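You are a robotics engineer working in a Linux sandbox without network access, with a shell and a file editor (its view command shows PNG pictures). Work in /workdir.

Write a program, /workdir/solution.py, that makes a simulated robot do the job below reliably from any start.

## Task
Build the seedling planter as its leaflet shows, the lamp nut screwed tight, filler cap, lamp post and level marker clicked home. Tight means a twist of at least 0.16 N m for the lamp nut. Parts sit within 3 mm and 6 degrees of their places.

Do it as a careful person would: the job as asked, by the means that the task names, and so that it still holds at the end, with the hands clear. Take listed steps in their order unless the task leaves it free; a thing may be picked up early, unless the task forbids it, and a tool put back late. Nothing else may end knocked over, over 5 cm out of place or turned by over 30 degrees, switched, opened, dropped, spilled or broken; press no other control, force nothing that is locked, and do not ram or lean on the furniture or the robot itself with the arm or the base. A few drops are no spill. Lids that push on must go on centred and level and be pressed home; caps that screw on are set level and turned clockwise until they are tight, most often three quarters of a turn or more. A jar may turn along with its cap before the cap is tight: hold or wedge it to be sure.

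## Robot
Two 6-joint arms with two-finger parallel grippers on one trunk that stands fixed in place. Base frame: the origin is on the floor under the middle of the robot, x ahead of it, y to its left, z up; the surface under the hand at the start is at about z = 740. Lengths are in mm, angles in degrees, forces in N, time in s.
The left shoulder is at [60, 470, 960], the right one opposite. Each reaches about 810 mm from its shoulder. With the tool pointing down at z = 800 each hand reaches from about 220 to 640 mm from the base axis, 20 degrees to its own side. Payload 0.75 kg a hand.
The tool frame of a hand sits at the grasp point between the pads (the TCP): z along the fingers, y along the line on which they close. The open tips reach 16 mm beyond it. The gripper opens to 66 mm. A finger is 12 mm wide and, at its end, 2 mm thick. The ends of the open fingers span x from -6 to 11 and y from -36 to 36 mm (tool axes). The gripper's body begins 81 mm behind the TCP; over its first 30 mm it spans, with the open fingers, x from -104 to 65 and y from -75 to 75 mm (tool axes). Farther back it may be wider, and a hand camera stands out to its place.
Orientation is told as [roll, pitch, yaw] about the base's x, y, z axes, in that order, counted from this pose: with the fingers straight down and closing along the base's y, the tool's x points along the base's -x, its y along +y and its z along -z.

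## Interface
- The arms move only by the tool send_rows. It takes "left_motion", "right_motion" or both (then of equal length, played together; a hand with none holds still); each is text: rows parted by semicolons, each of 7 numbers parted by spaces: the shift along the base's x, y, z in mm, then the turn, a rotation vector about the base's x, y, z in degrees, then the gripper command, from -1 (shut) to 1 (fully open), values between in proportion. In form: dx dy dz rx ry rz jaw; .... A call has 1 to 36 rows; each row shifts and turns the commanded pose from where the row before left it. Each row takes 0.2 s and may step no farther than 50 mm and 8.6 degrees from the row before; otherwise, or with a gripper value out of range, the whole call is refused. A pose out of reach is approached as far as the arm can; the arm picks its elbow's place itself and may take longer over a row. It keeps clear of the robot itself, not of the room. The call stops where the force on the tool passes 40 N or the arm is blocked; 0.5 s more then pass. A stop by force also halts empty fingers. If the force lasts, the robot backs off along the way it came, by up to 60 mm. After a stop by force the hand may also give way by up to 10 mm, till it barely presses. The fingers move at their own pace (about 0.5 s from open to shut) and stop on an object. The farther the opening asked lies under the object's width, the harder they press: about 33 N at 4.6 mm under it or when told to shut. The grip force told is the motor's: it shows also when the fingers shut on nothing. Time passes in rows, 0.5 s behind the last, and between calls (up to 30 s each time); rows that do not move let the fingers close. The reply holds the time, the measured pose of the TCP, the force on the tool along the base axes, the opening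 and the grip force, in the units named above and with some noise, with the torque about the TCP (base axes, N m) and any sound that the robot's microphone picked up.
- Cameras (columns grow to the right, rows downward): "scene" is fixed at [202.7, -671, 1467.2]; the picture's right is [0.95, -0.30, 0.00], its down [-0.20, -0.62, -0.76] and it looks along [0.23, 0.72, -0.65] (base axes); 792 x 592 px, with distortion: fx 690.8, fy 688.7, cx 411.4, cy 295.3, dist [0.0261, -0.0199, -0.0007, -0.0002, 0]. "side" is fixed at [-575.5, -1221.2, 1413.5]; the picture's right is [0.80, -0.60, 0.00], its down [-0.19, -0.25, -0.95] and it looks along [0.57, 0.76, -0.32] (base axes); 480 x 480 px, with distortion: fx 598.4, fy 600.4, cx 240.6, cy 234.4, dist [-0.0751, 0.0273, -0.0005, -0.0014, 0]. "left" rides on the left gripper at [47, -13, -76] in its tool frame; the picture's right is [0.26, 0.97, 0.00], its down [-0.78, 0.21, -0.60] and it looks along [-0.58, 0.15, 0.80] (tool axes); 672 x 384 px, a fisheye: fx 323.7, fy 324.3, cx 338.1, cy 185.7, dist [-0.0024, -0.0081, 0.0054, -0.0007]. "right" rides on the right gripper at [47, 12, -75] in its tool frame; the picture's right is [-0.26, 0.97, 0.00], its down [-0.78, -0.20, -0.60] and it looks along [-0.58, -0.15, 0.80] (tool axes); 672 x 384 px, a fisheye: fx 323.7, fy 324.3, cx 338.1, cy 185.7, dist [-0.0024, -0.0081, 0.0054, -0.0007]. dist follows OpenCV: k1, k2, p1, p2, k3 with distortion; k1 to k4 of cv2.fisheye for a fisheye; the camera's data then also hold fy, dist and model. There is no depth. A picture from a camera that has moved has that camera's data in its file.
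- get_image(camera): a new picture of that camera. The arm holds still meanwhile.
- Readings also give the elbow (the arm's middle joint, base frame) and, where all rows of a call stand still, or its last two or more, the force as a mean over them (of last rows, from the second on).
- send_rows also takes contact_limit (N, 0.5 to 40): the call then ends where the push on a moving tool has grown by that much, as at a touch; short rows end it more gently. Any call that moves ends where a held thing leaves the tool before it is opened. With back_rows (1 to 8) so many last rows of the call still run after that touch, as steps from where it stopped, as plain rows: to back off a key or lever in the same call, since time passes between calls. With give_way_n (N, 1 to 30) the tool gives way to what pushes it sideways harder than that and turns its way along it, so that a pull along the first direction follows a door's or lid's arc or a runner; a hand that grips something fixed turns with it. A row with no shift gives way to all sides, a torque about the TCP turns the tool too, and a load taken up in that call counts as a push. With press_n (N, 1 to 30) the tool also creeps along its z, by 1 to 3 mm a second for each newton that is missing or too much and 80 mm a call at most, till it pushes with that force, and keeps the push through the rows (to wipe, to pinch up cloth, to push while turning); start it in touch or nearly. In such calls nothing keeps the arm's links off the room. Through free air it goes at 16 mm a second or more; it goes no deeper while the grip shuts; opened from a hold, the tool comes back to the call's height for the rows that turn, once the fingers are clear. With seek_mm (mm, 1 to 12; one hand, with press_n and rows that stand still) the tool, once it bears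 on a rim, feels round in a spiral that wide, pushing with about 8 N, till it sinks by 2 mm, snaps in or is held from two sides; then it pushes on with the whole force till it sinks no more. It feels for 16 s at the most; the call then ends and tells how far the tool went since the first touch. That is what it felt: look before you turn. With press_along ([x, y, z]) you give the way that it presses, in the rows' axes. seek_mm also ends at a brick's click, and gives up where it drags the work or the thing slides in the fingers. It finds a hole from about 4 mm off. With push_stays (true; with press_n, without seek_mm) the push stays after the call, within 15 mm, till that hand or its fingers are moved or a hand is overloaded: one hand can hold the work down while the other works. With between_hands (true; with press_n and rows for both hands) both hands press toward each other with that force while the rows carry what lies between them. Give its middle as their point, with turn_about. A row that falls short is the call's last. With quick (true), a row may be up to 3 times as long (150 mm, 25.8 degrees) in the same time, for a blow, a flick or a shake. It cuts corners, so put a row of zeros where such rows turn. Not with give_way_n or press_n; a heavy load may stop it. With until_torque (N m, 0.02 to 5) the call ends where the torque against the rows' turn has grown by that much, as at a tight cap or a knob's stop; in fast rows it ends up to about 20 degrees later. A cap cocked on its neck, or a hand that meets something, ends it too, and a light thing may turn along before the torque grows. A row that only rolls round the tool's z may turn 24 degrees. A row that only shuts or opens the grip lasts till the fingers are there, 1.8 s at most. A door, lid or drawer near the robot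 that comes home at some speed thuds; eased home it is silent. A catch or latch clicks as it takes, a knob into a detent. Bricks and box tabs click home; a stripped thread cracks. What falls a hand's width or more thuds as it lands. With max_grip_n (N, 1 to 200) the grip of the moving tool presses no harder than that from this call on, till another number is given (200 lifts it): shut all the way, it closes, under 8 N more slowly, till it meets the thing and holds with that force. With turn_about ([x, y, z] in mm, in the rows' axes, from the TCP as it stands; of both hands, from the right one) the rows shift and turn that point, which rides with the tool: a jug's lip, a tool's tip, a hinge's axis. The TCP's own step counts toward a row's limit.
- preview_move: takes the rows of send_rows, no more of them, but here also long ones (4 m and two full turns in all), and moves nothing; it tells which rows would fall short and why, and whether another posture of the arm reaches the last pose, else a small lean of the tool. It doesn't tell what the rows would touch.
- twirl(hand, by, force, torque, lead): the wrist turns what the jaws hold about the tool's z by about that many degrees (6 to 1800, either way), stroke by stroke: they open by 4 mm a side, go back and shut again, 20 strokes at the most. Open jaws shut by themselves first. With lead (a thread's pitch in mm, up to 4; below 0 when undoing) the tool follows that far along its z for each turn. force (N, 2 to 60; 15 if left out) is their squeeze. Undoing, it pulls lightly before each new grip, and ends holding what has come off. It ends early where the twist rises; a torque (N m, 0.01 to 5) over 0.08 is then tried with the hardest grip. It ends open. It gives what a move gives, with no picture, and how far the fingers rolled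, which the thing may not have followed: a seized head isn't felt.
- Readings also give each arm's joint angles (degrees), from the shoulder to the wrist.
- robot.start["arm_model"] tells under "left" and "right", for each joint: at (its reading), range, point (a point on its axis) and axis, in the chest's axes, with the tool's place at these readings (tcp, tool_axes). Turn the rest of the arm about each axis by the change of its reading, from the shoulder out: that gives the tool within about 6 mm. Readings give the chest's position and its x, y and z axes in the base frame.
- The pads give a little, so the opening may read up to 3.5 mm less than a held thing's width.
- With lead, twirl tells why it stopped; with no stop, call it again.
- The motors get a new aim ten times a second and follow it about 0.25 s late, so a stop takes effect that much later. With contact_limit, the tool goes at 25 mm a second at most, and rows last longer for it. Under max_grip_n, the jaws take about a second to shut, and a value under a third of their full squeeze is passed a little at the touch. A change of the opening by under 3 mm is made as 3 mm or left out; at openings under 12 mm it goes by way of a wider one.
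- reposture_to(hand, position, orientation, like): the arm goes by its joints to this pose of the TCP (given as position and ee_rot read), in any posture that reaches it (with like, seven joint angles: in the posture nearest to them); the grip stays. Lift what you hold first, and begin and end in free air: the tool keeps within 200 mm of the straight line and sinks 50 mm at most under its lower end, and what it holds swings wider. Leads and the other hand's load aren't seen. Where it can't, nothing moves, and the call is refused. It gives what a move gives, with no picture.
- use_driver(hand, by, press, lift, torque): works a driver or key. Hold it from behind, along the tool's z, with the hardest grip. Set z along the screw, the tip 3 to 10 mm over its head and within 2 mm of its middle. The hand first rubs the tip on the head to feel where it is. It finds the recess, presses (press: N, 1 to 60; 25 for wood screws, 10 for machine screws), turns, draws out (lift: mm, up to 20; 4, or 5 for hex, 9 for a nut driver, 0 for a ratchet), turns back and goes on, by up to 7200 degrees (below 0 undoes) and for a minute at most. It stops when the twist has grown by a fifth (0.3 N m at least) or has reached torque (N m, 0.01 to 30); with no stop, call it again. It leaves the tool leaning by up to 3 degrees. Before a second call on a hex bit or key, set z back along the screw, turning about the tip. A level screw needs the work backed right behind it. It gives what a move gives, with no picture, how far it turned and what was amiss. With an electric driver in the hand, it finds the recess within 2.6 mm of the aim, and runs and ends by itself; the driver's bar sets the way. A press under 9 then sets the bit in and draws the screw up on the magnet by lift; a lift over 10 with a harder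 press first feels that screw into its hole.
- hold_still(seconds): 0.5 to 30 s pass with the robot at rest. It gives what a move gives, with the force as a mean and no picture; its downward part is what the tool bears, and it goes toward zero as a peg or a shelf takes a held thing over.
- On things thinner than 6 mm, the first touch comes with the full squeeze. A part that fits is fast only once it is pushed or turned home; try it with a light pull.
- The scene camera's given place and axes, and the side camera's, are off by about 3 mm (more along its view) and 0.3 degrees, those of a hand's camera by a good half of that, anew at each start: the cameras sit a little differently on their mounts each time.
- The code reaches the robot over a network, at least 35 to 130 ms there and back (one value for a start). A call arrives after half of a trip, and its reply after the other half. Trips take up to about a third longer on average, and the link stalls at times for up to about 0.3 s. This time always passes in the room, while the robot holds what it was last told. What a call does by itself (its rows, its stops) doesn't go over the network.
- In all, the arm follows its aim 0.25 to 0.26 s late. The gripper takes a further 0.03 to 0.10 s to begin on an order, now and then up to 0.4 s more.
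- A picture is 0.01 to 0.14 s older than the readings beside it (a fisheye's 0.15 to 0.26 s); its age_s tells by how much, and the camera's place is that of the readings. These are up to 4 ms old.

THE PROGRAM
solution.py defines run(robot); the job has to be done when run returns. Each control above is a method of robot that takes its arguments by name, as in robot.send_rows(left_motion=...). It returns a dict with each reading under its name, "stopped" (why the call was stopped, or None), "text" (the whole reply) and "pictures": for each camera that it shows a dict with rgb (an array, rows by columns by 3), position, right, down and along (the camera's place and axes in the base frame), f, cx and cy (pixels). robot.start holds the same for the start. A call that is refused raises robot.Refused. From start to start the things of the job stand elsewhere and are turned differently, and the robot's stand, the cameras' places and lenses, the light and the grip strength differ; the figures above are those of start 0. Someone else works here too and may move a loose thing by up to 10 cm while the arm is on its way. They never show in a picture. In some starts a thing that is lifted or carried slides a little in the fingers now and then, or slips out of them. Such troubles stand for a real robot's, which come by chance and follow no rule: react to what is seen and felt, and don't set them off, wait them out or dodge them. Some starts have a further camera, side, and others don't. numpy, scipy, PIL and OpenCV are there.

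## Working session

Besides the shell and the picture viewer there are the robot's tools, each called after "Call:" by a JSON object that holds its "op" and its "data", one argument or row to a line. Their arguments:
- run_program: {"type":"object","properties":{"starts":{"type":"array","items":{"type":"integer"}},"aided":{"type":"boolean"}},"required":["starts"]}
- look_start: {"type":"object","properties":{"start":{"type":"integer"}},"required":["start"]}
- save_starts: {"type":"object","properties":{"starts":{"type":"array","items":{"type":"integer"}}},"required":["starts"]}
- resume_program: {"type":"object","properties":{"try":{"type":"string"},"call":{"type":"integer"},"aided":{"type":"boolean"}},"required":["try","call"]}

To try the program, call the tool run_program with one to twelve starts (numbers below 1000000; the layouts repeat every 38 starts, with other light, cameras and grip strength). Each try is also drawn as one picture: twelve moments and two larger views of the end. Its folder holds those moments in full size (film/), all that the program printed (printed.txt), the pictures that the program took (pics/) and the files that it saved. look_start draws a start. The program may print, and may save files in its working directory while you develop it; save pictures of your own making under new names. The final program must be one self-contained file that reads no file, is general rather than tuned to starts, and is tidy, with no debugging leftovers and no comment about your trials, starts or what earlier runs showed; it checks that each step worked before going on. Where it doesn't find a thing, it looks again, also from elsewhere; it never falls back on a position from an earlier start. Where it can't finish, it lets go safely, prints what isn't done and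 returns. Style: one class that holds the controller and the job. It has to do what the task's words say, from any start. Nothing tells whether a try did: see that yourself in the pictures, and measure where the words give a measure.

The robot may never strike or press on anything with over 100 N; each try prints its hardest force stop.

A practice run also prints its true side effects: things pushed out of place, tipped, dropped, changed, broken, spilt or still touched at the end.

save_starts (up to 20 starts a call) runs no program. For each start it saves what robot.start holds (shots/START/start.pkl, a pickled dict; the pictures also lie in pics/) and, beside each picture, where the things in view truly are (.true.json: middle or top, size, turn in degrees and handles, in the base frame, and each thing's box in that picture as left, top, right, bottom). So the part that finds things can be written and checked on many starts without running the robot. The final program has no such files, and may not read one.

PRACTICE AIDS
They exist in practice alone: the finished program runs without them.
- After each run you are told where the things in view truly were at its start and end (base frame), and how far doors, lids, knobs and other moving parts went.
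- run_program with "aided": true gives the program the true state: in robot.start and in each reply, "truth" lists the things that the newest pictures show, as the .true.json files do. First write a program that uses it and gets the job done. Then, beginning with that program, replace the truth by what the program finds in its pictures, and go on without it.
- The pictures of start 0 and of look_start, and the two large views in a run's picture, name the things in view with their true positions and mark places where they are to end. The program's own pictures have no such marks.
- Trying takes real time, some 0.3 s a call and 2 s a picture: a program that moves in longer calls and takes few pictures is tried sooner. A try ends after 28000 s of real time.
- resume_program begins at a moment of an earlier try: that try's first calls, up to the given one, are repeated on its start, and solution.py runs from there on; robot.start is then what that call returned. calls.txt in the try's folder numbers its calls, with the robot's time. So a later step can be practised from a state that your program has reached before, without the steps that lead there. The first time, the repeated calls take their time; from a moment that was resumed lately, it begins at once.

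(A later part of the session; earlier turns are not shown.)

```bash
cd /workdir && cat src/4_class.py
```

```text
class Trouble(Exception):
    """A step did not work."""


class Builder:
    """The controller and the job."""

    def __init__(self, robot):
        self.robot = robot
        self.x, self.P = np.zeros(0), np.zeros((0, 0))
        self.hands = [self.new_hand(name) for name in MOUNTS]
        self.things = [self.new_thing(name, kind) for name, kind in KINDS.items() for _ in range(kind.count)]
        self.fixtures = list(SURROUNDINGS)
        self.floor, self.snaps, self.workplace = 960, 0, None
        self.read(robot.start)
        for hand in self.hands:
            self.reckon_aim(hand)
            hand.looked = hand.q

    def new_hand(self, name):
        """An arm's state. Its errors are: joint offsets, their sag under weight, the base's shift, and a local rest."""
        start = self.robot.start
        points = np.add(start['arm_model'][name]['point'], start['chest position'])
        errors = np.r_[np.array([0.5, 1, 1, 1.5, 3, 2.5]) * DEGREE, np.array([0, 0.06, 0.06, 0.3, 0.3, 0]) * DEGREE,
                       7, 5, 4, LOCAL_ERROR]
        return Bag(name=name, shoulder=np.r_[points[0, :2], points[1, 2]], slot=self.new_states(errors),
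                   mount=MOUNTS[name], tables=[], opening=66.0, held=None, holds=[], out=True, stopped=None, side=np.zeros(6),
                   lag=np.r_[-300 * COMPLIANCE, FRICTION, np.zeros(13)],
                   lag_doubt=np.diag(np.r_[120 * COMPLIANCE, 0.3 * FRICTION, LOCAL_LAG, np.zeros(7)] ** 2))

    def new_thing(self, name, kind):
        """A thing's state. It is at base in its parent's frame; on the table it has no parent, and one of its rests."""
        return Bag(name=name, kind=kind, model=kind.model, slot=self.new_states(np.zeros(6)), parent=None, base=None,
                   rest=STANDING, known=False, lost=False, seen=False, done=False)

    def all(self, name):
        return [thing for thing in self.things if thing.name == name]

    def the(self, name):
        return self.all(name)[0]

    # ------------------------------------------------------------ driving

    def read(self, reply):
        self.snaps += 'snap' in (reply.get('heard') or '')
        for hand in self.hands:
            R = Rotation.from_euler('xyz', reply[hand.name + '_ee_rot'], degrees=True).as_matrix() * [-1, 1, -1]
            hand.q = backward(hand.shoulder, frame(reply[hand.name + '_position'], R))
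            hand.gap = reply[hand.name + '_finger_gap']
            hand.twist = -R[:, 2] @ reply[hand.name + '_ft_torque']

    def lag_terms(self, hand, q, side):
        """What the joints trail their aims by, term by term: the arm's weight, friction, a local rest, and the load."""
        tool, points, axes = forward(hand.shoulder, q)
        load = COMPLIANCE * torques(points, axes, tool[:3, 3], UP)
        return np.c_[np.diag(weight_on_joints(hand.shoulder, q)), np.diag(side), np.eye(6), load, np.zeros((6, 6))]

    def aim_for(self, hand, q, side):
        return q + self.lag_terms(hand, q, side) @ hand.lag

    def reckon_aim(self, hand):
        """Takes the commanded pose from the readings, as is needed whenever the robot itself has set it."""
        hand.aim = forward(hand.shoulder, self.aim_for(hand, hand.q, np.zeros(6)))[0]
        hand.lag_doubt[19:] = hand.lag_doubt[:, 19:] = 0
        hand.lag_doubt[19:, 19:] = np.diag(np.repeat([7, 0.8 * DEGREE], 3) ** 2)

    def note_load(self, hand, weight):
        hand.lag[18] = weight
        hand.lag_doubt[18] = hand.lag_doubt[:, 18] = 0
        hand.lag_doubt[18, 18] = (weight / 2) ** 2

    def learn_lag(self, hand, moved, way):
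        """Refines the lag's terms, and the commanded pose, by where the moved joints have come to rest."""
        kept = np.ones(25)
        kept[12:18] = math.exp(-way / 0.3 - 0.02)
        hand.lag *= kept
        hand.lag_doubt *= np.outer(kept, kept)
        hand.lag_doubt[6:18, 6:18] += np.diag(np.r_[0.06 * FRICTION, LOCAL_LAG] ** 2) * (1 - kept[12] ** 2)
        tool, points, axes = forward(hand.shoulder, hand.q)
        by_pose = np.linalg.inv(np.c_[np.cross(axes, tool[:3, 3] - points), axes @ tool[:3, :3]].T)[moved]
        H = np.c_[self.lag_terms(hand, hand.q, hand.side)[moved, :19], -by_pose]
        noise = by_pose @ np.diag(np.repeat([0.2, 0.15 * DEGREE], 3) ** 2) @ by_pose.T + np.eye(len(H)) * (0.02 * DEGREE) ** 2
        gain = hand.lag_doubt @ H.T @ np.linalg.inv(H @ hand.lag_doubt @ H.T + noise)
        hand.lag += gain @ (backward(hand.shoulder, hand.aim) - self.aim_for(hand, hand.q, hand.side))[moved]
        hand.lag_doubt -= gain @ H @ hand.lag_doubt
        hand.aim = frame(hand.lag[19:22]) @ hand.aim @ frame(R=turn(hand.lag[22:]))
        hand.lag[19:] = 0

    def send(self, hand, aims, row_turn=8.5, **options):
        """Sends the commanded pose through these joint angles. Returns whether all rows ran."""
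        rows = []
        for aim in aims:
            goal = forward(hand.shoulder, aim)[0]
            step = np.r_[goal[:3, 3] - hand.aim[:3, 3], hand.aim[:3, :3] @ difference(hand.aim, goal)[3:] / DEGREE]
            n = int(max(norm(step[:3]) / 49, norm(step[3:]) / row_turn)) + 1
            rows += [' '.join('%.4f' % v for v in (*step / n, hand.opening / 33 - 1))] * n
            hand.aim = goal
        for i in range(0, len(rows), 36):
            reply = self.robot.send_rows(**{hand.name + '_motion': ';'.join(rows[i:i + 36])}, **options)
            self.read(reply)
            hand.stopped = reply['stopped']
            whole = not reply['stopped'] and 'out of reach' not in reply['text']
            if not whole:
                self.reckon_aim(hand)
            self.check_hold(hand)
            if not whole:
                return False
        return True

    def check_hold(self, hand):
        if hand.held and hand.gap < 2:
            thing, hand.held = hand.held, None
            self.note_load(hand, 0)
            self.lose(thing)
            raise Trouble('the %s slipped out' % thing.name)

    def drive(self, hand, path, free=True):
        """Moves along a path of joint angles, a row each, with each joint's aim ahead of it by its lag."""
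        start, at, aims = hand.q, hand.q, []
        for q in path:
            moves = abs(q - at) > 0.025 * DEGREE
            side = np.where(moves, np.sign(q - at), hand.side)
            if not aims and (side != hand.side).any():
                aims.append(self.aim_for(hand, at, side))
            hand.side, at = side, np.where(moves, q, at)
            aims.append(self.aim_for(hand, at, side))
        whole = self.send(hand, aims + aims[-1:])
        if free and hand.stopped:
            raise Trouble('the %s hand has met something' % hand.name)
        if whole and free and (at != start).any():
            self.learn_lag(hand, at != start, norm(at - start))
        return whole

    def glide(self, hand, goal, step=12.0, free=True):
        """Moves the tool straight to a true pose, step mm a row, and slower at the end."""
        start = self.pose(hand)
        way = difference(start, goal)
        n = int(max(norm(way[:3]), 150 * norm(way[3:])) / step) + 1
        shares = np.r_[np.arange(1, n) / n, 1 - 0.3 / n, 1] if n > 1 else [1]
        return self.drive(hand, [self.joints(hand, start @ nudge(way * share)) for share in shares], free)

    def settle(self, hand, goal, point, tolerance):
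        """Brings the tool to a true pose until its point is within tolerance, sideways, of where it should be."""
        for _ in range(4):
            here = self.pose(hand)
            miss = apply(goal, point) - apply(here, point)
            if norm(miss * [1, 1, 0.3]) < tolerance and norm(difference(here, goal)[3:]) < (0.3 + tolerance) * DEGREE:
                break
            self.glide(hand, goal)

    def roll(self, hand, angle, **options):
        """Rolls the tool to that angle of its last joint; the other joints are aimed at the middle of their friction."""
        if hand.side[:5].any():
            hand.side = np.zeros(6)
            self.send(hand, [self.aim_for(hand, hand.q, hand.side)])
        aim = backward(hand.shoulder, hand.aim)
        aims = np.linspace(aim, np.r_[aim[:5], angle], int(abs(angle - aim[5]) / (20 * DEGREE)) + 2)
        self.send(hand, [*aims[1:], aims[-1]], 24, **options)

    def grip(self, hand, opening):
        hand.opening = opening
        self.send(hand, [backward(hand.shoulder, hand.aim)] * 3)

    # ------------------------------------------------------------ where things are

    def new_states(self, spreads):
        n = len(self.x)
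        self.x, self.P = np.r_[self.x, 0 * spreads], block_diag(self.P, np.diag(spreads ** 2))
        return slice(n, len(self.x))

    def locate(self, node):
        """The true pose of a hand or thing, and how the filter's states nudge it in the base frame."""
        if node is None:
            return np.eye(4), np.zeros((6, len(self.x)))
        x = self.x[node.slot]
        if hasattr(node, 'shoulder'):
            sag = weight_on_joints(node.shoulder, node.q)
            T, points, axes = forward(node.shoulder + x[12:15], node.q + x[:6] + sag * x[6:12])
            T, twists = T @ nudge(x[15:]), np.c_[np.cross(points, axes), axes].T
            J = np.zeros((6, len(self.x)))
            J[:, node.slot] = np.c_[twists, twists * sag, np.eye(6, 3), adjoint(T)]
        else:
            T, J = self.locate(node.parent)
            T = T @ node.base @ nudge(x)
            J[:, node.slot] += adjoint(T)
        return T, J

    def pose(self, node):
        return self.locate(node)[0]

    def joints(self, hand, tool):
        """The readings at which the tool truly has this pose."""
        x = self.x[hand.slot]
        q = backward(hand.shoulder + x[12:15], tool @ inverse(nudge(x[15:]))) - x[:6]
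        return q - weight_on_joints(hand.shoulder, q) * x[6:12]

    def put(self, thing, parent, base, spreads, rest=STANDING):
        """Notes that a thing is at base in its parent's frame, to within spreads (mm, degrees)."""
        thing.parent, thing.base, thing.rest, thing.known = parent, base, rest, True
        self.x[thing.slot] = self.P[thing.slot] = self.P[:, thing.slot] = 0
        self.loosen(thing, spreads)

    def ground(self, thing, pose):
        """How high above the table a lost thing would rest at a place: there it may be in the trough or on the deck."""
        trough, deck = self.the('trough'), self.the('deck')
        if not thing.lost or thing.model.size > 100 or (abs(difference(self.pose(trough), pose)[:2]) > (145, 60)).any():
            return 0
        return 66.5 if deck.done else 6

    def put_on_table(self, thing, pose, rest, shift, yaw):
        """Notes that a thing rests below pose, to within a shift and a yaw. Above the table it may lean on something."""
        place = pose @ inverse(rest)
        level, turns = self.ground(thing, place), thing.kind.fold < 24 or lean_of(rest) > 1
        self.put(thing, None, upright(*place[:2, 3], TABLE + level, yaw_of(place)) @ rest,
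                 [shift, shift, *((4, 8, 8) if level else (0.3, 0.1, 0.1)), yaw * turns], rest)

    def lose(self, thing):
        """Notes that a thing has gone from where it was put, and may have fallen over."""
        thing.lost = True
        self.put_on_table(thing, self.pose(thing), STANDING, 20, 0)
        thing.known = False

    def loosen(self, thing, spreads):
        """Adds doubt to a thing's pose: in its upright axes, but for a held thing in the tool's, about the pinch."""
        about = inverse(thing.base) @ frame(PINCH) if hasattr(thing.parent, 'shoulder') else inverse(thing.rest)
        A = adjoint(about) * np.array(spreads) * [1, 1, 1, DEGREE, DEGREE, DEGREE]
        self.P[thing.slot, thing.slot] += A @ A.T

    def relative(self, hand, thing):
        """A thing's pose in a hand camera's frame, and how the filter's states nudge it."""
        (tool, by_hand), (T, by_thing) = self.locate(hand), self.locate(thing)
        return inverse(tool @ hand.mount) @ T, adjoint(inverse(T)) @ (by_thing - by_hand)

    def absorb(self, hand, thing, found):
        """Updates the filter with a fit."""
        centred = adjoint(frame(thing.model.middle))
        floor = centred @ np.diag(FIT_ERROR ** 2) @ centred.T
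        prior = self.x
        for _ in range(3):
            pose, J = self.relative(hand, thing)
            gain = self.P @ J.T @ np.linalg.inv(np.eye(6) + found.weights @ (J @ self.P @ J.T + floor))
            self.x = prior + gain @ (found.pull + found.weights @ (difference(pose, found.pose) + J @ (self.x - prior)))
        self.P = self.P - gain @ found.weights @ J @ self.P
        self.P = (self.P + self.P.T) / 2

    # ------------------------------------------------------------ looking

    def photograph(self, hand):
        data = self.robot.get_image(camera=hand.name)['pictures'][hand.name]
        pic = picture(data, hand.mount, hand.gap)
        usual = np.median(hand.tables, 0) if hand.tables else np.array([4.8, -0.32, 0.03])
        table = table_colour(pic, usual, 0.05 if hand.tables else 0.22)
        if table is not None:
            hand.tables.append(table)
            usual = np.r_[table[0], np.median(hand.tables, 0)[1:]]
        develop(pic, usual)
        return pic

    def match(self, pic, hand, thing):
        """Fits a thing's model to a picture, from where the filter expects it."""
        pose, J = self.relative(hand, thing)
        middle = apply(pose, thing.model.middle)
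        if norm(middle) > 520 + thing.model.size or middle[2] < -thing.model.size:
            return None
        others = []
        for other in self.things:
            if other.known and other is not thing:
                place = self.relative(hand, other)[0]
                there = apply(place, other.model.middle)
                if norm(unit(there) - unit(middle)) < other.model.size / norm(there) + thing.model.size / norm(middle):
                    others.append((other.model, place))
        return fit(pic, thing.model, pose, J @ self.P @ J.T, others)

    def refit(self, pic, hand, thing, spreads, swings=(0,)):
        """Fits a thing where it should be, or else wherever within spreads it is plainly seen to have slid or swung to."""
        base, best = thing.base, (self.match(pic, hand, thing), thing.base, self.P.copy())
        self.loosen(thing, spreads)
        for swing in swings:
            score, hits = (best[0].score, best[0].support * best[0].count) if best[0] else (0, 0)
            if score > thing.kind.sure + 0.15 * (swing == 0):
                break
            thing.base = frame(PINCH, turn((0, swing * DEGREE, 0))) @ frame(-PINCH) @ base
            found = self.match(pic, hand, thing)
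            if (found and found.score > max(0.9 * thing.kind.sure, score + 0.15) and found.contrast > 0.3 * thing.kind.sure
                    and found.support * found.count > max(15, 1.15 * hits)):
                best = found, thing.base, self.P
        found, thing.base, self.P = best
        if found and found.score > 0.15 + 0.3 * thing.kind.sure:
            self.absorb(hand, thing, found)
            thing.seen = True

    def follow_held(self, pic, hand, thing):
        """A held thing is where it was in an earlier picture that shows it at the same pixels; else it is fitted anew."""
        now = grain(pic)
        for before, base in hand.holds:
            if unmoved(before, now):
                self.put(thing, hand, base, [0.3, 0.2, 0.4, 0.3, 0.5, 0.3])
                thing.seen = True
                return
        self.loosen(thing, [1, 0.2, 1.5, 0.4, 1.5, 0.4])
        self.refit(pic, hand, thing, [4, 0.5, 5, 1, 8, 1], (0, 20, -20, 40, -40))
        if thing.seen:
            shown = silhouette(pic, thing.model, self.relative(hand, thing)[0]) & pic.free
            hand.holds.append((now * shown[..., None], thing.base @ nudge(self.x[thing.slot])))

    def follow_lying(self, pic, hand, thing, wanted):
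        """Fits a thing on the table; one that ought to show well and doesn't is no longer known."""
        self.loosen(thing, [0.3, 0.3, 0.02, 0.01, 0.01, 0.1])
        found = self.match(pic, hand, thing)
        if found is None:
            return
        plain_view = found.share > 0.8 and not wanted
        if found.score > (thing.kind.sure - 0.15 if plain_view else 0.25 + 0.35 * thing.kind.sure):
            self.absorb(hand, thing, found)
            thing.seen = True
        elif found.score < 0.5 * thing.kind.sure and found.share > 0.5 and norm(found.pose[:3, 3]) < 380:
            thing.known = False

    def look(self, hand, *wanted):
        """Takes a picture, follows the wanted things and those on the table, and seeks the missing ones.

        Returns whether all wanted things were seen.
        """
        pic = self.photograph(hand)
        local = slice(hand.slot.stop - 6, hand.slot.stop)
        kept = math.exp(-norm(hand.q - hand.looked) / 0.5 - 0.02)
        hand.looked = hand.q
        self.x[local] *= kept
        self.P[local] *= kept
        self.P[:, local] *= kept
        self.P[local, local] += np.diag(LOCAL_ERROR ** 2) * (1 - kept ** 2)
        for thing in self.things:
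            thing.seen = False
        for thing in wanted:
            if thing is hand.held:
                self.follow_held(pic, hand, thing)
            elif thing.parent:
                self.refit(pic, hand, thing, [3, 3, 5, 6, 6, 3 * (thing.kind.fold < 24)])
            elif thing.known:
                self.follow_lying(pic, hand, thing, True)
        for thing in self.things:
            if thing.known and not thing.parent and all(thing is not other for other in wanted):
                self.follow_lying(pic, hand, thing, False)
        for thing in self.things:
            if not thing.known:
                self.discover(pic, hand, thing)
        return all(thing.seen for thing in wanted)

    def discover(self, pic, hand, thing):
        """Seeks a thing among the pixels that no known thing explains; one that was lost, in and on the trough too."""
        places = []
        for level in {0, self.ground(thing, self.pose(self.the('trough'))) if thing.lost else 0}:
            unknown = pic.free.copy()
            for other in self.things:
                if other.known and not (level and other.name in ('trough', 'deck')):
                    unknown &= ~silhouette(pic, other.model, self.relative(hand, other)[0])
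            for rest in [STANDING, *thing.kind.fallen * thing.lost]:
                fold = 1 if lean_of(rest) > 1 else thing.kind.fold
                yaws = [0] if fold == 24 else np.arange(0, 360 / fold, 12 if thing.model.size > 60 else 22.5)
                rests = [upright(0, 0, TABLE + level, yaw) @ rest for yaw in yaws]
                places += [(guess, rest) for guess in guesses(pic, self.pose(hand) @ hand.mount, thing.model, rests, unknown)
                           if self.ground(thing, guess @ inverse(rest)) == level]
        self.try_places(pic, hand, thing, places)

    def try_places(self, pic, hand, thing, places, share=0.6):
        """Fits a thing from each of these (pose, rest) on the table, and takes the best fit that is sure and shows that share of it."""
        last, best = (thing.base, thing.rest), None
        for pose, rest in places:
            self.put_on_table(thing, pose, rest, 8, 8)
            found = self.match(pic, hand, thing)
            if found and found.score > (best[0].score if best else thing.kind.sure) and found.share > share and found.count > 20:
                best = found, pose, rest
        thing.known, (thing.base, thing.rest) = False, last
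        if best:
            self.put_on_table(thing, *best[1:], 20, 15)
            self.absorb(hand, thing, best[0])
            thing.seen = True
```

```bash
cd /workdir && cat src/5_plan.py
```

```text
    # ------------------------------------------------------------ planning

    def obstacles(self, *but):
        """All that stands about, but for these things."""
        return self.fixtures + [obstacle(t.model, self.pose(t)) for t in self.things
                                if t.base is not None and all(t is not b for b in but)]

    def clearance(self, balls, obstacles):
        """The least distance from these balls (base frame) to the obstacles, up to 30 mm."""
        P, radius, least = balls[:, :3], balls[:, 3], 30.0
        for model, to_model, middle in obstacles:
            near = norm(P - middle) - radius < model.size + least
            if near.any():
                least = min(least, (distance(model.parts, apply(to_model, P[near])) - radius[near]).min())
        return least

    def room(self, hand, tool, balls, obstacles):
        """How clear of the table and the obstacles the forearm and these balls (tool's frame) are."""
        points = forward(hand.shoulder, backward(hand.shoulder, tool))[1]
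        balls = np.vstack([np.c_[apply(tool, balls[:, :3]), balls[:, 3]],
                           np.c_[np.linspace(points[2], points[3], 7), np.full(7, 45)]])
        return min(self.clearance(balls, obstacles), (balls[:, 2] - balls[:, 3]).min() - TABLE)

    def strain(self, hand, *tools):
        """A cost for how near to its limits the arm is at these poses of the tool."""
        worst = 0
        for tool in tools:
            q = backward(hand.shoulder + self.x[hand.slot][12:15], tool) - self.x[hand.slot][:6]
            if (q < LIMITS[0]).any() or (q > LIMITS[1]).any():
                return np.inf
            q = q / DEGREE
            worst = max(worst, (max(-42 - q[2], 0) / 18) ** 2 + (max(32 - q[4], 0) / 15) ** 2 + (q[3] / 70) ** 2
                        + (max(abs(q[5]) - 150, 0) / 25) ** 2 + (max(q[1] - 58, 0) / 10) ** 2)
        return worst

    def grip_room(self, hand, tool, width, picking, obstacles):
        """How clear the hand is where it picks up or lets go a thing of that width, and on its way from there."""
        opening = min(width + (PICK_SPARE if picking else PLACE_SPARE), 66)
        balls = hand_balls(opening)
        balls[:, 3] -= 6 * (balls[:, 2] > 0)
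        least = self.room(hand, tool, balls, obstacles)
        if least >= 1:
            wide = hand_balls(66 if picking else opening)
            least = min(least, self.room(hand, backed(tool, HOVER / 2), balls, obstacles),
                        *(self.room(hand, lifted(backed(tool, HOVER), rise), wide, obstacles) for rise in (0, 45, 90)))
        return least

    def plan(self, thing, start, goal, how, ignored=None):
        """The best way to carry a thing from start to goal: its cost, the hand, the grasp and the thing's spin at the goal."""
        obstacles, turns, options = self.obstacles(thing, ignored), np.arange(0, 360, 360 // thing.kind.fold), []
        for hand, (rank, (point, yaws, width)), tilt in itertools.product(self.hands, enumerate(thing.kind.grips), how.tilts):
            picks, places = {}, {}
            for yaw in yaws:
                tool = start @ grasp(point, yaw, tilt, how.pinch)
                picks[yaw] = self.strain(hand, tool, backed(tool, HOVER), lifted(tool, 40)) + awkwardness(tool) / 3
            for yaw in np.unique(np.add.outer(yaws, turns) % 360):
                tool = goal @ grasp(point, yaw, tilt, how.pinch)
                places[yaw] = self.strain(hand, tool, lifted(tool, how.entry + 16)) + awkwardness(tool)
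            for yaw, spin in itertools.product(yaws, turns):
                cost = picks[yaw] + places[(yaw + spin) % 360] + rank
                if cost < np.inf:
                    options.append((cost + abs(wrap(yaw_of(goal) + spin - yaw_of(start))) / 600,
                                    hand, point, width, tilt, yaw, spin))
        best, rooms = Bag(cost=np.inf), {}
        for cost, hand, point, width, tilt, yaw, spin in sorted(options, key=lambda option: option[0]):
            if cost > best.cost:
                break
            for picking, pose, angle in ((True, start, yaw), (False, lifted(goal, thing.kind.drop), (yaw + spin) % 360)):
                key = picking, hand.name, point, width, tilt, angle
                if key not in rooms:
                    rooms[key] = self.grip_room(hand, pose @ grasp(point, angle, tilt, how.pinch), width, picking, obstacles)
                cost += np.inf if rooms[key] < 1 else (max(8 - rooms[key], 0) / 4) ** 2
            if cost < best.cost:
                best = Bag(cost=cost, hand=hand, grasp=grasp(point, yaw, tilt, how.pinch), spin=upright(0, 0, 0, spin),
                           width=width)
        return best

    def free_seats(self, thing, kept_clear=()):
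        """Poses on the table, well apart from each other and from all else, for a thing to be set down at; the near first."""
        start, obstacles, given = self.pose(thing), self.obstacles(thing) + list(kept_clear), []
        turns = range(0, 360, 45) if thing.model.size > 60 else [0]
        for spot in sorted(PARKING_SPOTS, key=lambda spot: norm(spot - start[:2, 3]) + spot[0]):
            if all(norm(spot - other) > 45 for other in given):
                for seat in (upright(*spot, yaw=yaw_of(start) + angle) @ thing.kind.parked for angle in turns):
                    if self.clearance(points_of(thing.model, seat, 10), obstacles) >= 30:
                        given.append(spot)
                        yield seat

    def raised(self, hand, tool, height):
        """The tool's pose lifted to at least that height, and drawn in as far as the arm's reach asks."""
        tool = lifted(tool, max(height - tool[2, 3], 0))
        inward = unit((hand.shoulder - tool[:3, 3]) * [1, 1, 0])
        for _ in range(40):
            if backward(hand.shoulder, tool)[2] > -58 * DEGREE or height == 0:
                break
            tool = frame(6 * inward) @ tool
        return tool

    def travel(self, hand, goal):
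        """Takes the tool to a true pose, no higher than is needed to pass over what stands between."""
        for other in self.hands:
            if other is not hand and other.out:
                self.rest(other)
        hand.out = True
        start, obstacles = self.pose(hand), self.obstacles(hand.held)
        balls = hand_balls(max(hand.opening, hand.gap))
        if hand.held:
            balls = np.vstack([balls, points_of(hand.held.model, inverse(start) @ self.pose(hand.held))])
        ends = [self.room(hand, tool, balls, obstacles) for tool in (start, goal)]
        offset = self.joints(hand, goal) - backward(hand.shoulder, goal)
        best = None
        for height in [0, *np.arange(min(start[2, 3], goal[2, 3]) + 25, 1130, 25)]:
            over = [self.raised(hand, tool, height) for tool in (start, goal)]
            path = [backward(hand.shoulder, tool) for tool in straight(start, over[0])]
            across = [backward(hand.shoulder, tool) for tool in over]
            path += list(np.linspace(*across, int(abs(across[1] - across[0]) @ [35, 35, 25, 10, 12, 8]) + 2))
            path += [backward(hand.shoulder, tool) for tool in straight(over[1], goal)]
            if np.min(np.array(path)[:, 4]) < 8 * DEGREE:
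                continue
            spare = np.inf
            for q in path:
                tool = forward(hand.shoulder, q)[0]
                need = min(16, *(room - 1 + 0.1 * norm(tool[:3, 3] - end[:3, 3]) for room, end in zip(ends, (start, goal))))
                spare = min(spare, self.room(hand, tool, balls, obstacles) - need)
                if best and spare < best[0]:
                    break
            if best is None or spare > best[0]:
                best = spare, path
            if spare >= 0:
                break
        if best is None or best[0] < -10:
            raise Trouble('no free way for the %s hand' % hand.name)
        path = np.array(best[1])
        path += np.linspace(hand.q - path[0], offset, len(path))
        self.drive(hand, paced(hand.shoulder, path))

    def rest(self, hand):
        """Takes a hand out of the other's way."""
        others_out = [other.out for other in self.hands]
        for other in self.hands:
            other.out = False
        self.travel(hand, frame(hand.shoulder * [1, 0.9, 0] + [230, 0, 990]) @ pointing(0, 0))
        for other, out in zip(self.hands, others_out):
            other.out = out and other is not hand

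    def view(self, hand, point, distance=300, avoid=()):
        """Takes a hand to where its camera sees a point well, from another side than the directions in avoid."""
        obstacles, balls, here, options = self.obstacles(hand.held), hand_balls(66), hand.q, []
        for yaw, tilt, far in itertools.product(range(-180, 180, 20), (-15, 0, 15, 30), (1, 1.2, 1.45)):
            tool = pointing(yaw, tilt)
            sight = tool[:3, :3] @ unit(np.array([-0.42 if hand.held is None else -0.25, 0, 1]))
            tool[:3, 3] = point - far * distance * sight - tool[:3, :3] @ hand.mount[:3, 3]
            cost = self.strain(hand, tool)
            if cost < np.inf:
                cost += 4 * (far - 1) + norm(backward(hand.shoulder, tool) - here) / 2 + (tilt / 40) ** 2
                options.append((cost + sum(4 * math.exp(-(norm(sight - s) / 0.35) ** 2) for s in avoid), tool, sight))
        for _, tool, sight in sorted(options, key=lambda option: option[0]):
            if self.room(hand, tool, balls, obstacles) > 25 + 40 * bool(hand.held) and tool[2, 3] > self.floor:
                self.travel(hand, tool)
                return sight
        return None
```

```bash
cd /workdir && cat src/6_job.py
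```

```text
    # ------------------------------------------------------------ handling

    def find(self, thing, first=None):
        """Looks for a thing where it last was, and then all over the table."""
        sights = []
        last = [] if thing.base is None else [(self.pose(thing)[:2, 3], far) for far in (250, 300, 330)]
        kin = [self.pose(t)[:2, 3] for t in self.all(thing.name) if t.base is not None] or [WORKPLACES[0][:2, 3]]
        for spot, far in last + [(spot, 280) for spot in SEARCH_SPOTS[norm(SEARCH_SPOTS - np.mean(kin, 0)).argsort()]]:
            hand = min(self.hands, key=lambda h: norm(h.shoulder[:2] - spot) - 80 * h.out)
            hand, first = first or hand, None
            hand.opening = 66
            sights.append(self.view(hand, np.r_[spot, TABLE + 20], far, [s for s in sights[-2:] if s is not None]))
            if sights[-1] is not None and self.look(hand, thing):
                return
        raise Trouble('the %s is not to be found' % thing.name)

    def pick(self, thing, way):
        """Grips a thing by a planned way, aiming anew from just above it."""
        hand, planned, rest = way.hand, self.pose(thing), thing.rest
        hand.opening = 66
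        self.travel(hand, backed(planned @ way.grasp, HOVER))
        for _ in range(3):
            if not self.look(hand, thing):
                self.lose(thing)
                raise Trouble('the %s is not where it was' % thing.name)
            shift = difference(planned, self.pose(thing))
            if norm(shift[:3]) > 20 or norm(shift[3:]) > 15 * DEGREE or thing.rest is not rest:
                raise Trouble('the %s has been moved' % thing.name)
            above = backed(self.pose(thing) @ way.grasp, HOVER)
            if norm(difference(self.pose(hand), above)[:2]) < 6:
                break
            self.glide(hand, above)
        tool = self.pose(thing) @ way.grasp
        hand.opening = min(way.width + PICK_SPARE, 66)
        self.glide(hand, backed(tool, 22))
        self.glide(hand, backed(tool, 3), 8)
        self.settle(hand, tool, PINCH, 0.9)
        base = inverse(self.pose(hand)) @ self.pose(thing)
        self.grip(hand, 0)
        if abs(hand.gap - way.width + 1.5) > 4:
            self.let_go(hand, way.width + PICK_SPARE)
            self.loosen(thing, [5, 5, 0, 0, 0, 0])
            raise Trouble('the %s was missed' % thing.name)
        base[1, 3] -= apply(base @ way.grasp, PINCH)[1]
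        self.put(thing, hand, base, [1, 0.5, 1, 0.8, 1, 1.2])
        hand.held, hand.holds = thing, []

    def take(self, thing, way):
        """Grips a thing, lifts it clear, and sees how it sits in the fingers."""
        hand, in_holder = way.hand, thing.name == 'post' and thing.model is not BARE_POST
        rise = 45 if thing.parent or self.ground(thing, self.pose(thing)) else 34 if in_holder else 22
        self.pick(thing, way)
        if in_holder:
            thing.model = BARE_POST
            self.fixtures.append(obstacle(EMPTY_HOLDER, self.pose(thing)))
        self.note_load(hand, thing.model.size / 200)
        self.glide(hand, lifted(self.pose(hand), rise), free=False)
        self.look(hand, thing)

    def let_go(self, hand, opening):
        """Opens the fingers and draws them back."""
        hand.held = None
        self.note_load(hand, 0)
        self.grip(hand, min(opening, 66))
        self.glide(hand, backed(self.pose(hand), 45), 14, free=False)

    def tool_for(self, hand, parent, seat, rise):
        """The tool's pose that holds its thing at a seat in the parent's frame, but higher by rise."""
        held = hand.held
        return self.pose(parent) @ lifted(seat, rise) @ inverse(held.base @ nudge(self.x[held.slot]))

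    def miss(self, thing, parent, seat):
        """Where a thing is from its seat."""
        return difference(self.pose(parent) @ seat, self.pose(thing))

    def set_down(self, hand, seat, spin):
        """Sets the held thing down at a free seat on the table."""
        thing = hand.held
        self.travel(hand, self.tool_for(hand, None, seat @ spin, 20))
        self.look(hand, thing)
        self.glide(hand, self.tool_for(hand, None, seat @ spin, -1.5), 7, free=False)
        self.put_on_table(thing, self.pose(thing), thing.kind.parked @ spin, 2, 3)
        self.let_go(hand, hand.gap + PICK_SPARE)

    def park(self, thing, kept_clear, onward=None):
        """Moves a thing to a free seat, if need be one from which it is easily taken to its onward fitting."""
        start = self.pose(thing)
        least = self.plan(thing, start, start, SETTING_DOWN).cost
        for seat in itertools.islice(self.free_seats(thing, kept_clear), 60 * (least < np.inf)):
            if onward is None or self.plan(thing, seat, self.goal(onward), onward).cost < EASY:
                way = self.plan(thing, start, seat, SETTING_DOWN)
                if way.cost < least + 3:
                    self.take(thing, way)
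                    self.set_down(way.hand, seat, way.spin)
                    return True
        return False

    def free_hand(self, hand):
        """Sets down what a hand holds."""
        thing = hand.held
        if thing.name == 'trough':
            self.put_on_table(thing, self.pose(thing), STANDING, 8, 5)
            return self.let_go(hand, 30)
        obstacles, options = self.obstacles(thing), []
        for seat in itertools.islice(self.free_seats(thing), 24):
            for angle in range(0, 360, max(360 // thing.kind.fold, 30)):
                tool = self.tool_for(hand, None, seat @ upright(0, 0, 0, angle), 0)
                options.append((self.strain(hand, tool, lifted(tool, 40)) + awkwardness(tool) + len(options) / 200,
                                tool, seat, upright(0, 0, 0, angle)))
        for cost, tool, seat, spin in sorted(options, key=lambda option: option[0]):
            if cost < np.inf and self.grip_room(hand, tool, hand.gap, True, obstacles) > 2:
                return self.set_down(hand, seat, spin)
        raise Trouble('no place to set the %s down' % thing.name)

    # ------------------------------------------------------------ the trough

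    def survey(self):
        """Finds the cameras' mounts and the parts."""
        for hand in self.hands:
            hand.mount = fit_mount(self.photograph(hand), hand.mount, hand.gap)
            self.look(hand)
        for hand, spots in zip(self.hands[::-1], SURVEY[::-1]):
            for spot in spots:
                if self.view(hand, np.r_[spot, TABLE + 20]) is not None:
                    self.look(hand)

    def find_all(self):
        """Seeks the parts not yet seen, and the leaflet, which stands behind the trough and is to be kept clear of."""
        for thing in self.things:
            if not thing.known:
                self.find(thing)
        leaflet, behind = self.new_thing('leaflet', LEAFLET), self.pose(self.the('trough'))[:3, 3] + [160, 0, 0]
        hand, sights = self.hands[0], []
        while len(sights) < 3 and not leaflet.known:
            sights.append(self.view(hand, behind - [130, 0, 0], 300, [s for s in sights if s is not None]))
            self.try_places(self.photograph(hand), hand, leaflet,
                            [(frame(behind + [x, y, 0]) @ LEAFLET_SLOPE, LEAFLET_SLOPE)
                             for x in (-15, 15) for y in range(-90, 91, 30)], 0.4)
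        self.fixtures.append(obstacle(leaflet.model, self.pose(leaflet) if leaflet.known else frame(behind) @ LEAFLET_SLOPE))
        self.floor, self.workplace = 0, max(WORKPLACES, key=lambda pose: min(self.trough_room(pose), 20))

    def trough_room(self, pose):
        """How clear of the large parts the trough would be at a pose."""
        P = self.the('trough').model.P
        P = apply(pose, P[P[:, 2] > 55][::3] * [1, 1, 0.2])
        return self.clearance(np.c_[P, 0 * P[:, 0]], self.obstacles(*[t for t in self.things if t.name not in ('deck', 'head')]))

    def trough_route(self, start, point, target):
        """The roomiest way to tow a point of the trough to a target."""
        first, last = apply(start, point)[:2], target[:2]
        share, routes = np.linspace(0, 1, int(norm(last - first) / 12) + 3)[1:, None], []
        for bow in (0, -0.06, 0.06, -0.12, 0.12, -0.18, 0.18):
            aside = 4 * bow * share * (1 - share) * (last - first)[::-1] * [-1, 1]
            route = towed(start, point, first + share * (last - first) + aside)
            routes.append((sum(min(self.trough_room(T) - 14, 0) for T in route) - abs(bow), route))
        return max(routes, key=lambda entry: entry[0])[1]

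    def clear_way(self, route):
        """Sets aside the small parts that the trough would meet on a route, and the nut if the post would stand by it."""
        for thing in self.things:
            corridor = [obstacle(self.the('trough').model, T) for T in route]
            if thing.name == 'nut':
                corridor.append(obstacle(ELBOW_ROOM, route[-1] @ upright(*SOCKET, 0)))
            foot = np.r_[self.pose(thing)[:2, 3], TABLE + 3, thing.model.hi[0]]
            if thing.model.size < 60 and self.clearance(foot[None], corridor) < 18:
                if not thing.known:
                    self.find(thing)
                    raise Trouble('the %s has been moved' % thing.name)
                self.park(thing, corridor)

    def tow(self, grip, route):
        """Pinches the trough's wall and draws it along a route; the wrist follows its swing. Returns whether a hand could."""
        trough, best, (point, yaws, width) = self.the('trough'), Bag(cost=np.inf), grip
        obstacles = self.obstacles(trough)
        for hand, yaw, tilt in itertools.product(self.hands, yaws, TILTS[:7]):
            held = grasp(point, yaw, tilt)
            tools = [backed(route[0] @ held, HOVER)] + [T @ held for T in route[::4] + route[-1:]]
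            cost = self.strain(hand, *tools) + (tilt / 25) ** 2
            if cost < best.cost and min(self.room(hand, tool, hand_balls(25), obstacles) for tool in tools) > 8:
                best = Bag(cost=cost, hand=hand, grasp=held, width=width)
        if best.cost == np.inf:
            return False
        hand = best.hand
        self.pick(trough, best)
        tools = [self.tool_for(hand, None, T, 0) for T in route]
        self.drive(hand, paced(hand.shoulder, np.array([self.joints(hand, tool) for tool in tools]), 25), free=False)
        self.drive(hand, [2 * self.joints(hand, tools[-1]) - hand.q], free=False)
        self.put_on_table(trough, self.pose(trough), STANDING, 8, 5)
        self.let_go(hand, 30)
        self.find(trough, hand)
        return True

    def fetch_trough(self, tolerance=12):
        """Tows the trough, end by end, to where both arms reach all of it; from too far off, by its side at first."""
        trough = self.the('trough')
        *ends, side = trough.kind.grips
        for _ in range(7):
            if not trough.known:
                self.find(trough)
            start = self.pose(trough)
            tows = []
            for grip in ends:
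                here, target = tows[-1][1][-1] if tows else start, apply(self.workplace, grip[0])
                if norm(apply(here, grip[0]) - target) > tolerance:
                    tows.append((grip, self.trough_route(here, grip[0], target)))
            if not tows:
                return
            self.clear_way([start] + [T for _, route in tows for T in route])
            if not self.tow(*tows[0]):
                nearer = apply(start, side[0]) + 80 * unit(self.workplace[:3, 3] - start[:3, 3])
                route = self.trough_route(start, side[0], nearer)
                self.clear_way(route)
                if not self.tow(side, route):
                    raise Trouble('no way to tow the trough')

    # ------------------------------------------------------------ fitting parts

    def goal(self, how):
        return self.pose(self.the(how.parent)) @ how.seat

    def guides(self, parent):
        """A parent, and the large parts that are fitted to it and so show where it is."""
        return [parent] + [t for t in self.things if t.parent is parent and t.done and t.model.size > 100]

    def aim_held(self, hand, parent):
        """Looks at the held thing, which may have slid in the fingers, and at what it is to go into."""
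        self.look(hand, hand.held, *self.guides(parent))
        if not any(guide.seen for guide in self.guides(parent)):
            raise Trouble('the %s is not seen' % parent.name)

    def bear(self, hand, stages):
        """Moves the held thing through stages of (true pose, force at its foot, rows); the joints' give makes the force."""
        held, path, q = hand.held, [], hand.q
        in_tool = held.base @ nudge(self.x[held.slot])
        for pose, force, rows in stages:
            goal = self.joints(hand, pose @ inverse(in_tool))
            tool, points, axes = forward(hand.shoulder, goal)
            goal = goal + COMPLIANCE * torques(points, axes, (tool @ in_tool)[:3, 3], force)
            path += list(np.linspace(q, goal, rows + 1)[1:])
            q = goal
        return self.drive(hand, path, free=False)

    def lead_in(self, hand, parent, seat, how, attempt):
        """Starts the held thing in its seat. If it is to lean, one side dips in first and feels its way to the wall.

        Each attempt takes another side; a thing that goes in level is then aimed a little toward that side.
        """
        thing, foot = hand.held, hand.held.model.lo[2] * UP
        balls, obstacles = hand_balls(hand.gap), self.obstacles(thing)
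        slack = -np.sign(how.reach) * how.slack if how.lean else 1.3 * (attempt > 0)

        def leaning(side, shift, rise, share=1.0):
            tipped = frame(shift * side + rise * UP + foot, turn(share * how.lean * np.cross(UP, side))) @ frame(-foot)
            return seat @ frame(how.entry * UP) @ tipped

        def cost(side):
            tool = self.tool_for(hand, parent, leaning(side, slack, 0), 0)
            return self.strain(hand, tool) + max(6 - self.room(hand, tool, balls, obstacles), 0)

        sides = sorted(((cost(side), side) for side in np.c_[unit(QUADRANTS), np.zeros(4)]), key=lambda entry: entry[0])
        if sides[0][0] > 14:
            raise Trouble('the %s sits badly in the fingers' % thing.name)
        sides = [side for rating, side in sides if rating < sides[0][0] + 4]
        side = sides[attempt % len(sides)]
        above = self.tool_for(hand, parent, leaning(side, slack, abs(how.reach) * how.lean + 4), 0)
        self.glide(hand, above, 8)
        self.settle(hand, above, apply(inverse(self.pose(hand)) @ self.pose(thing), foot), 0.9)
        place = self.pose(parent)
        toward = np.sign(how.reach) * (place @ seat)[:3, :3] @ side
        stages = [(leaning(side, slack, 0), -2 * UP, 3), (leaning(side, 0, 0), 3 * toward - 2 * UP, 4),
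                  (leaning(side, 0, -2, 0.6), 2 * toward - 2 * UP, 2), (leaning(side, 0, -4, 0), -2 * UP, 3)]
        if not how.lean:
            stages = [(leaning(side, slack, -5), -1.5 * UP, 4)]
        self.bear(hand, [(place @ pose, force, rows) for pose, force, rows in stages])

    def push(self, hand, force):
        """Presses the held thing straight down, harder and harder up to about that force, until it snaps in."""
        pose = self.pose(hand.held)
        for share in np.linspace(0.2, 1, 6):
            if self.snaps or not self.bear(hand, [(pose, -share * force * UP, 1)]):
                break
        self.bear(hand, [(self.pose(hand.held), 0 * UP, 1)])

    def insert(self, hand, parent, seat, how):
        """Lowers the held thing into its seat and clicks it home; where it lands on the rim, it is lifted and aimed anew."""
        thing = hand.held
        self.snaps = 0
        for attempt in range(5):
            self.travel(hand, self.tool_for(hand, parent, seat, how.entry + 14))
            self.aim_held(hand, parent)
            self.lead_in(hand, parent, seat, how, attempt)
            self.look(hand, thing, *self.guides(parent))
            miss = self.miss(thing, parent, seat)
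            if not self.snaps and (miss[2] > how.entry - 2 or norm(miss[3:5]) > 6 * DEGREE):
                continue
            if not self.snaps:
                goal, down = self.pose(parent) @ lifted(seat, thing.kind.drop), -1.5 * UP * (not thing.kind.drop)
                shakes = [*np.c_[QUADRANTS[[0, 1, 3, 2]], -np.ones(4)] * how.shake, 0] if how.shake else []
                self.bear(hand, [(goal, down, 4)] + [(goal, down + shake, 2) for shake in shakes])
            if how.force:
                self.push(hand, how.force)
            if self.snaps if how.force else self.miss(thing, parent, seat)[2] < thing.kind.drop + max(how.entry / 2.5, 7):
                return
        raise Trouble('the %s does not go in' % thing.name)

    def check_seat(self, hand, thing, how):
        """Sees that a thing sits in its seat; if in doubt, from another side too."""
        parent, sights = thing.parent, [self.pose(hand)[:3, 2]]
        for again in (True, False):
            self.look(hand, thing, *self.guides(parent))
            miss = self.miss(thing, parent, how.seat)
            if how.force or thing.seen and norm(miss[:3]) < 3 and norm(miss[3:5]) < how.play:
                return
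            if again:
                hand.opening = 66
                self.view(hand, apply(self.pose(thing), thing.model.middle), 170, sights)
        if not thing.seen:
            self.lose(thing)
        raise Trouble('the %s does not sit in its place' % thing.name)

    def make_handy(self, thing, how):
        """Brings a thing nearer, or else sets aside the neighbour that keeps the hand from it. Returns whether either went."""
        if self.park(thing, [], how):
            return True
        start = self.pose(thing)
        around = [obstacle(ELBOW_ROOM, upright(*start[:2, 3]))]
        loose = [t for t in self.things if t is not thing and t.known and not t.parent and t.name != 'trough']
        return any(self.plan(thing, start, start, SETTING_DOWN, other).cost < np.inf
                   and self.park(other, around, FITTINGS[other.name][0] if other.name == 'post' else None)
                   for other in sorted(loose, key=lambda t: norm(self.pose(t)[:3, 3] - start[:3, 3]))[:3])

    def choose(self, name, how):
        """The loose part of that name that is best taken to its seat next, and the way to do it."""
        for moves in range(4):
            loose, options = [t for t in self.all(name) if not t.done], []
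            for thing in [self.the('trough')] + loose:
                if not thing.known:
                    self.find(thing)
            loose.sort(key=lambda t: min(norm(h.shoulder - self.pose(t)[:3, 3]) for h in self.hands))
            for thing in [t for t in loose if t.parent] or loose:
                options.append((thing, self.plan(thing, self.pose(thing), self.goal(how), how)))
                if options[-1][1].cost < EASY:
                    return options[-1]
            thing, way = min(options, key=lambda option: option[1].cost)
            if moves == 3 or way.cost < EASY + 3 * moves or not self.make_handy(thing, how):
                break
        if way.cost == np.inf:
            raise Trouble('no way to carry the %s' % name)
        return thing, way

    def fit_in(self, name, how):
        """Takes a part from where it is to its seat."""
        if not self.the('deck').parent:
            self.fetch_trough(35)
        thing, way = self.choose(name, how)
        hand, parent = way.hand, self.the(how.parent)
        self.take(thing, way)
        self.insert(hand, parent, how.seat @ way.spin, how)
        if name == 'nut':
            self.roll(hand, -STROKE)
            self.wind(hand)
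        self.put(thing, parent, how.seat, [0.8, 0.8, 0.8, 1.2, 1.2, 1.2 * (thing.kind.fold < 24)])
        self.let_go(hand, way.width + PLACE_SPARE)
        self.check_seat(hand, thing, how)
        thing.done = True

    def wind(self, hand):
        """Turns the gripped nut clockwise through one stroke, and in small steps once it resists. Returns whether it is tight."""
        twists = [0, 0]
        while hand.q[5] < STROKE - 12 * DEGREE and len(twists) < 40:
            if max(twists[-2:]) < 0.12:
                self.roll(hand, STROKE - 8 * DEGREE, until_torque=0.08)
            self.roll(hand, hand.q[5] + 8 * DEGREE)
            twists.append(hand.twist)
            if np.mean(twists[-2:]) > TIGHT:
                return True
        return False

    def tighten(self):
        """Screws the lamp nut down, stroke by stroke, until it is tight on the lamp head."""
        nut, head = self.the('nut'), self.the('head')

        def centred(hand):
            tool = frame(apply(self.pose(nut), 20.5 * UP), self.pose(nut.parent)[:3, :3]) @ pointing(0, 0)
            return tool @ frame(R=turn((0, 0, hand.q[5] - self.joints(hand, tool)[5])))

        hand = min(self.hands, key=lambda hand: self.strain(hand, centred(hand)))
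        hand.opening = 46
        self.travel(hand, backed(centred(hand), 25))
        for _ in range(11):
            self.roll(hand, -STROKE)
            self.put(nut, nut.parent, frame(self.miss(nut, nut.parent, STANDING)[2] * UP), [0.4, 0.4, 1.5, 0.5, 0.5, 0])
            if not self.look(hand, nut, head) and not nut.seen:
                raise Trouble('the nut is not seen on the post')
            self.settle(hand, centred(hand), PINCH, 0.8)
            self.grip(hand, 0)
            tight = hand.gap > 24 and self.wind(hand)
            self.grip(hand, 46)
            if tight:
                self.let_go(hand, 46)
                self.loosen(head, [0.3, 0.3, 0.3, 2, 2, 2])
                self.loosen(nut, [0, 0, 1.5, 0, 0, 0])
                self.look(hand, nut, head)
                if self.miss(nut, head, frame(head.model.hi[2] * UP))[2] > 3:
                    raise Trouble('the nut binds above the lamp head')
                return
        raise Trouble('the nut does not get tight')

    # ------------------------------------------------------------ the job

    def insist(self, step, *arguments):
        """Does a step; after a trouble the hands are freed, and it is tried again."""
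        for tries_left in range(5, -1, -1):
            try:
                for hand in self.hands:
                    if hand.held:
                        self.free_hand(hand)
                return step(*arguments)
            except Trouble as trouble:
                print('Trouble: %s.' % trouble)
                if not tries_left:
                    raise

    def withdraw(self):
        """Lets go of all, and takes the hands clear."""
        for hand in sorted(self.hands, key=lambda hand: not hand.out):
            try:
                self.insist(self.rest, hand)
            except Trouble:
                print('The %s hand could not be taken clear.' % hand.name)

    def build(self):
        steps = [('look over the table', self.survey), ('find the parts', self.find_all), ('fetch the trough', self.fetch_trough),
                 *[('fit the ' + name, self.fit_in, name, how) for name, fittings in FITTINGS.items() for how in fittings],
                 ('tighten the nut', self.tighten)]
        try:
            while steps:
                self.insist(*steps[0][1:])
                del steps[0]
            print('The planter is built.')
        except Trouble:
            print('Not done: %s.' % ', '.join(step[0] for step in steps))
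        self.withdraw()


def run(robot):
    Builder(robot).build()
```

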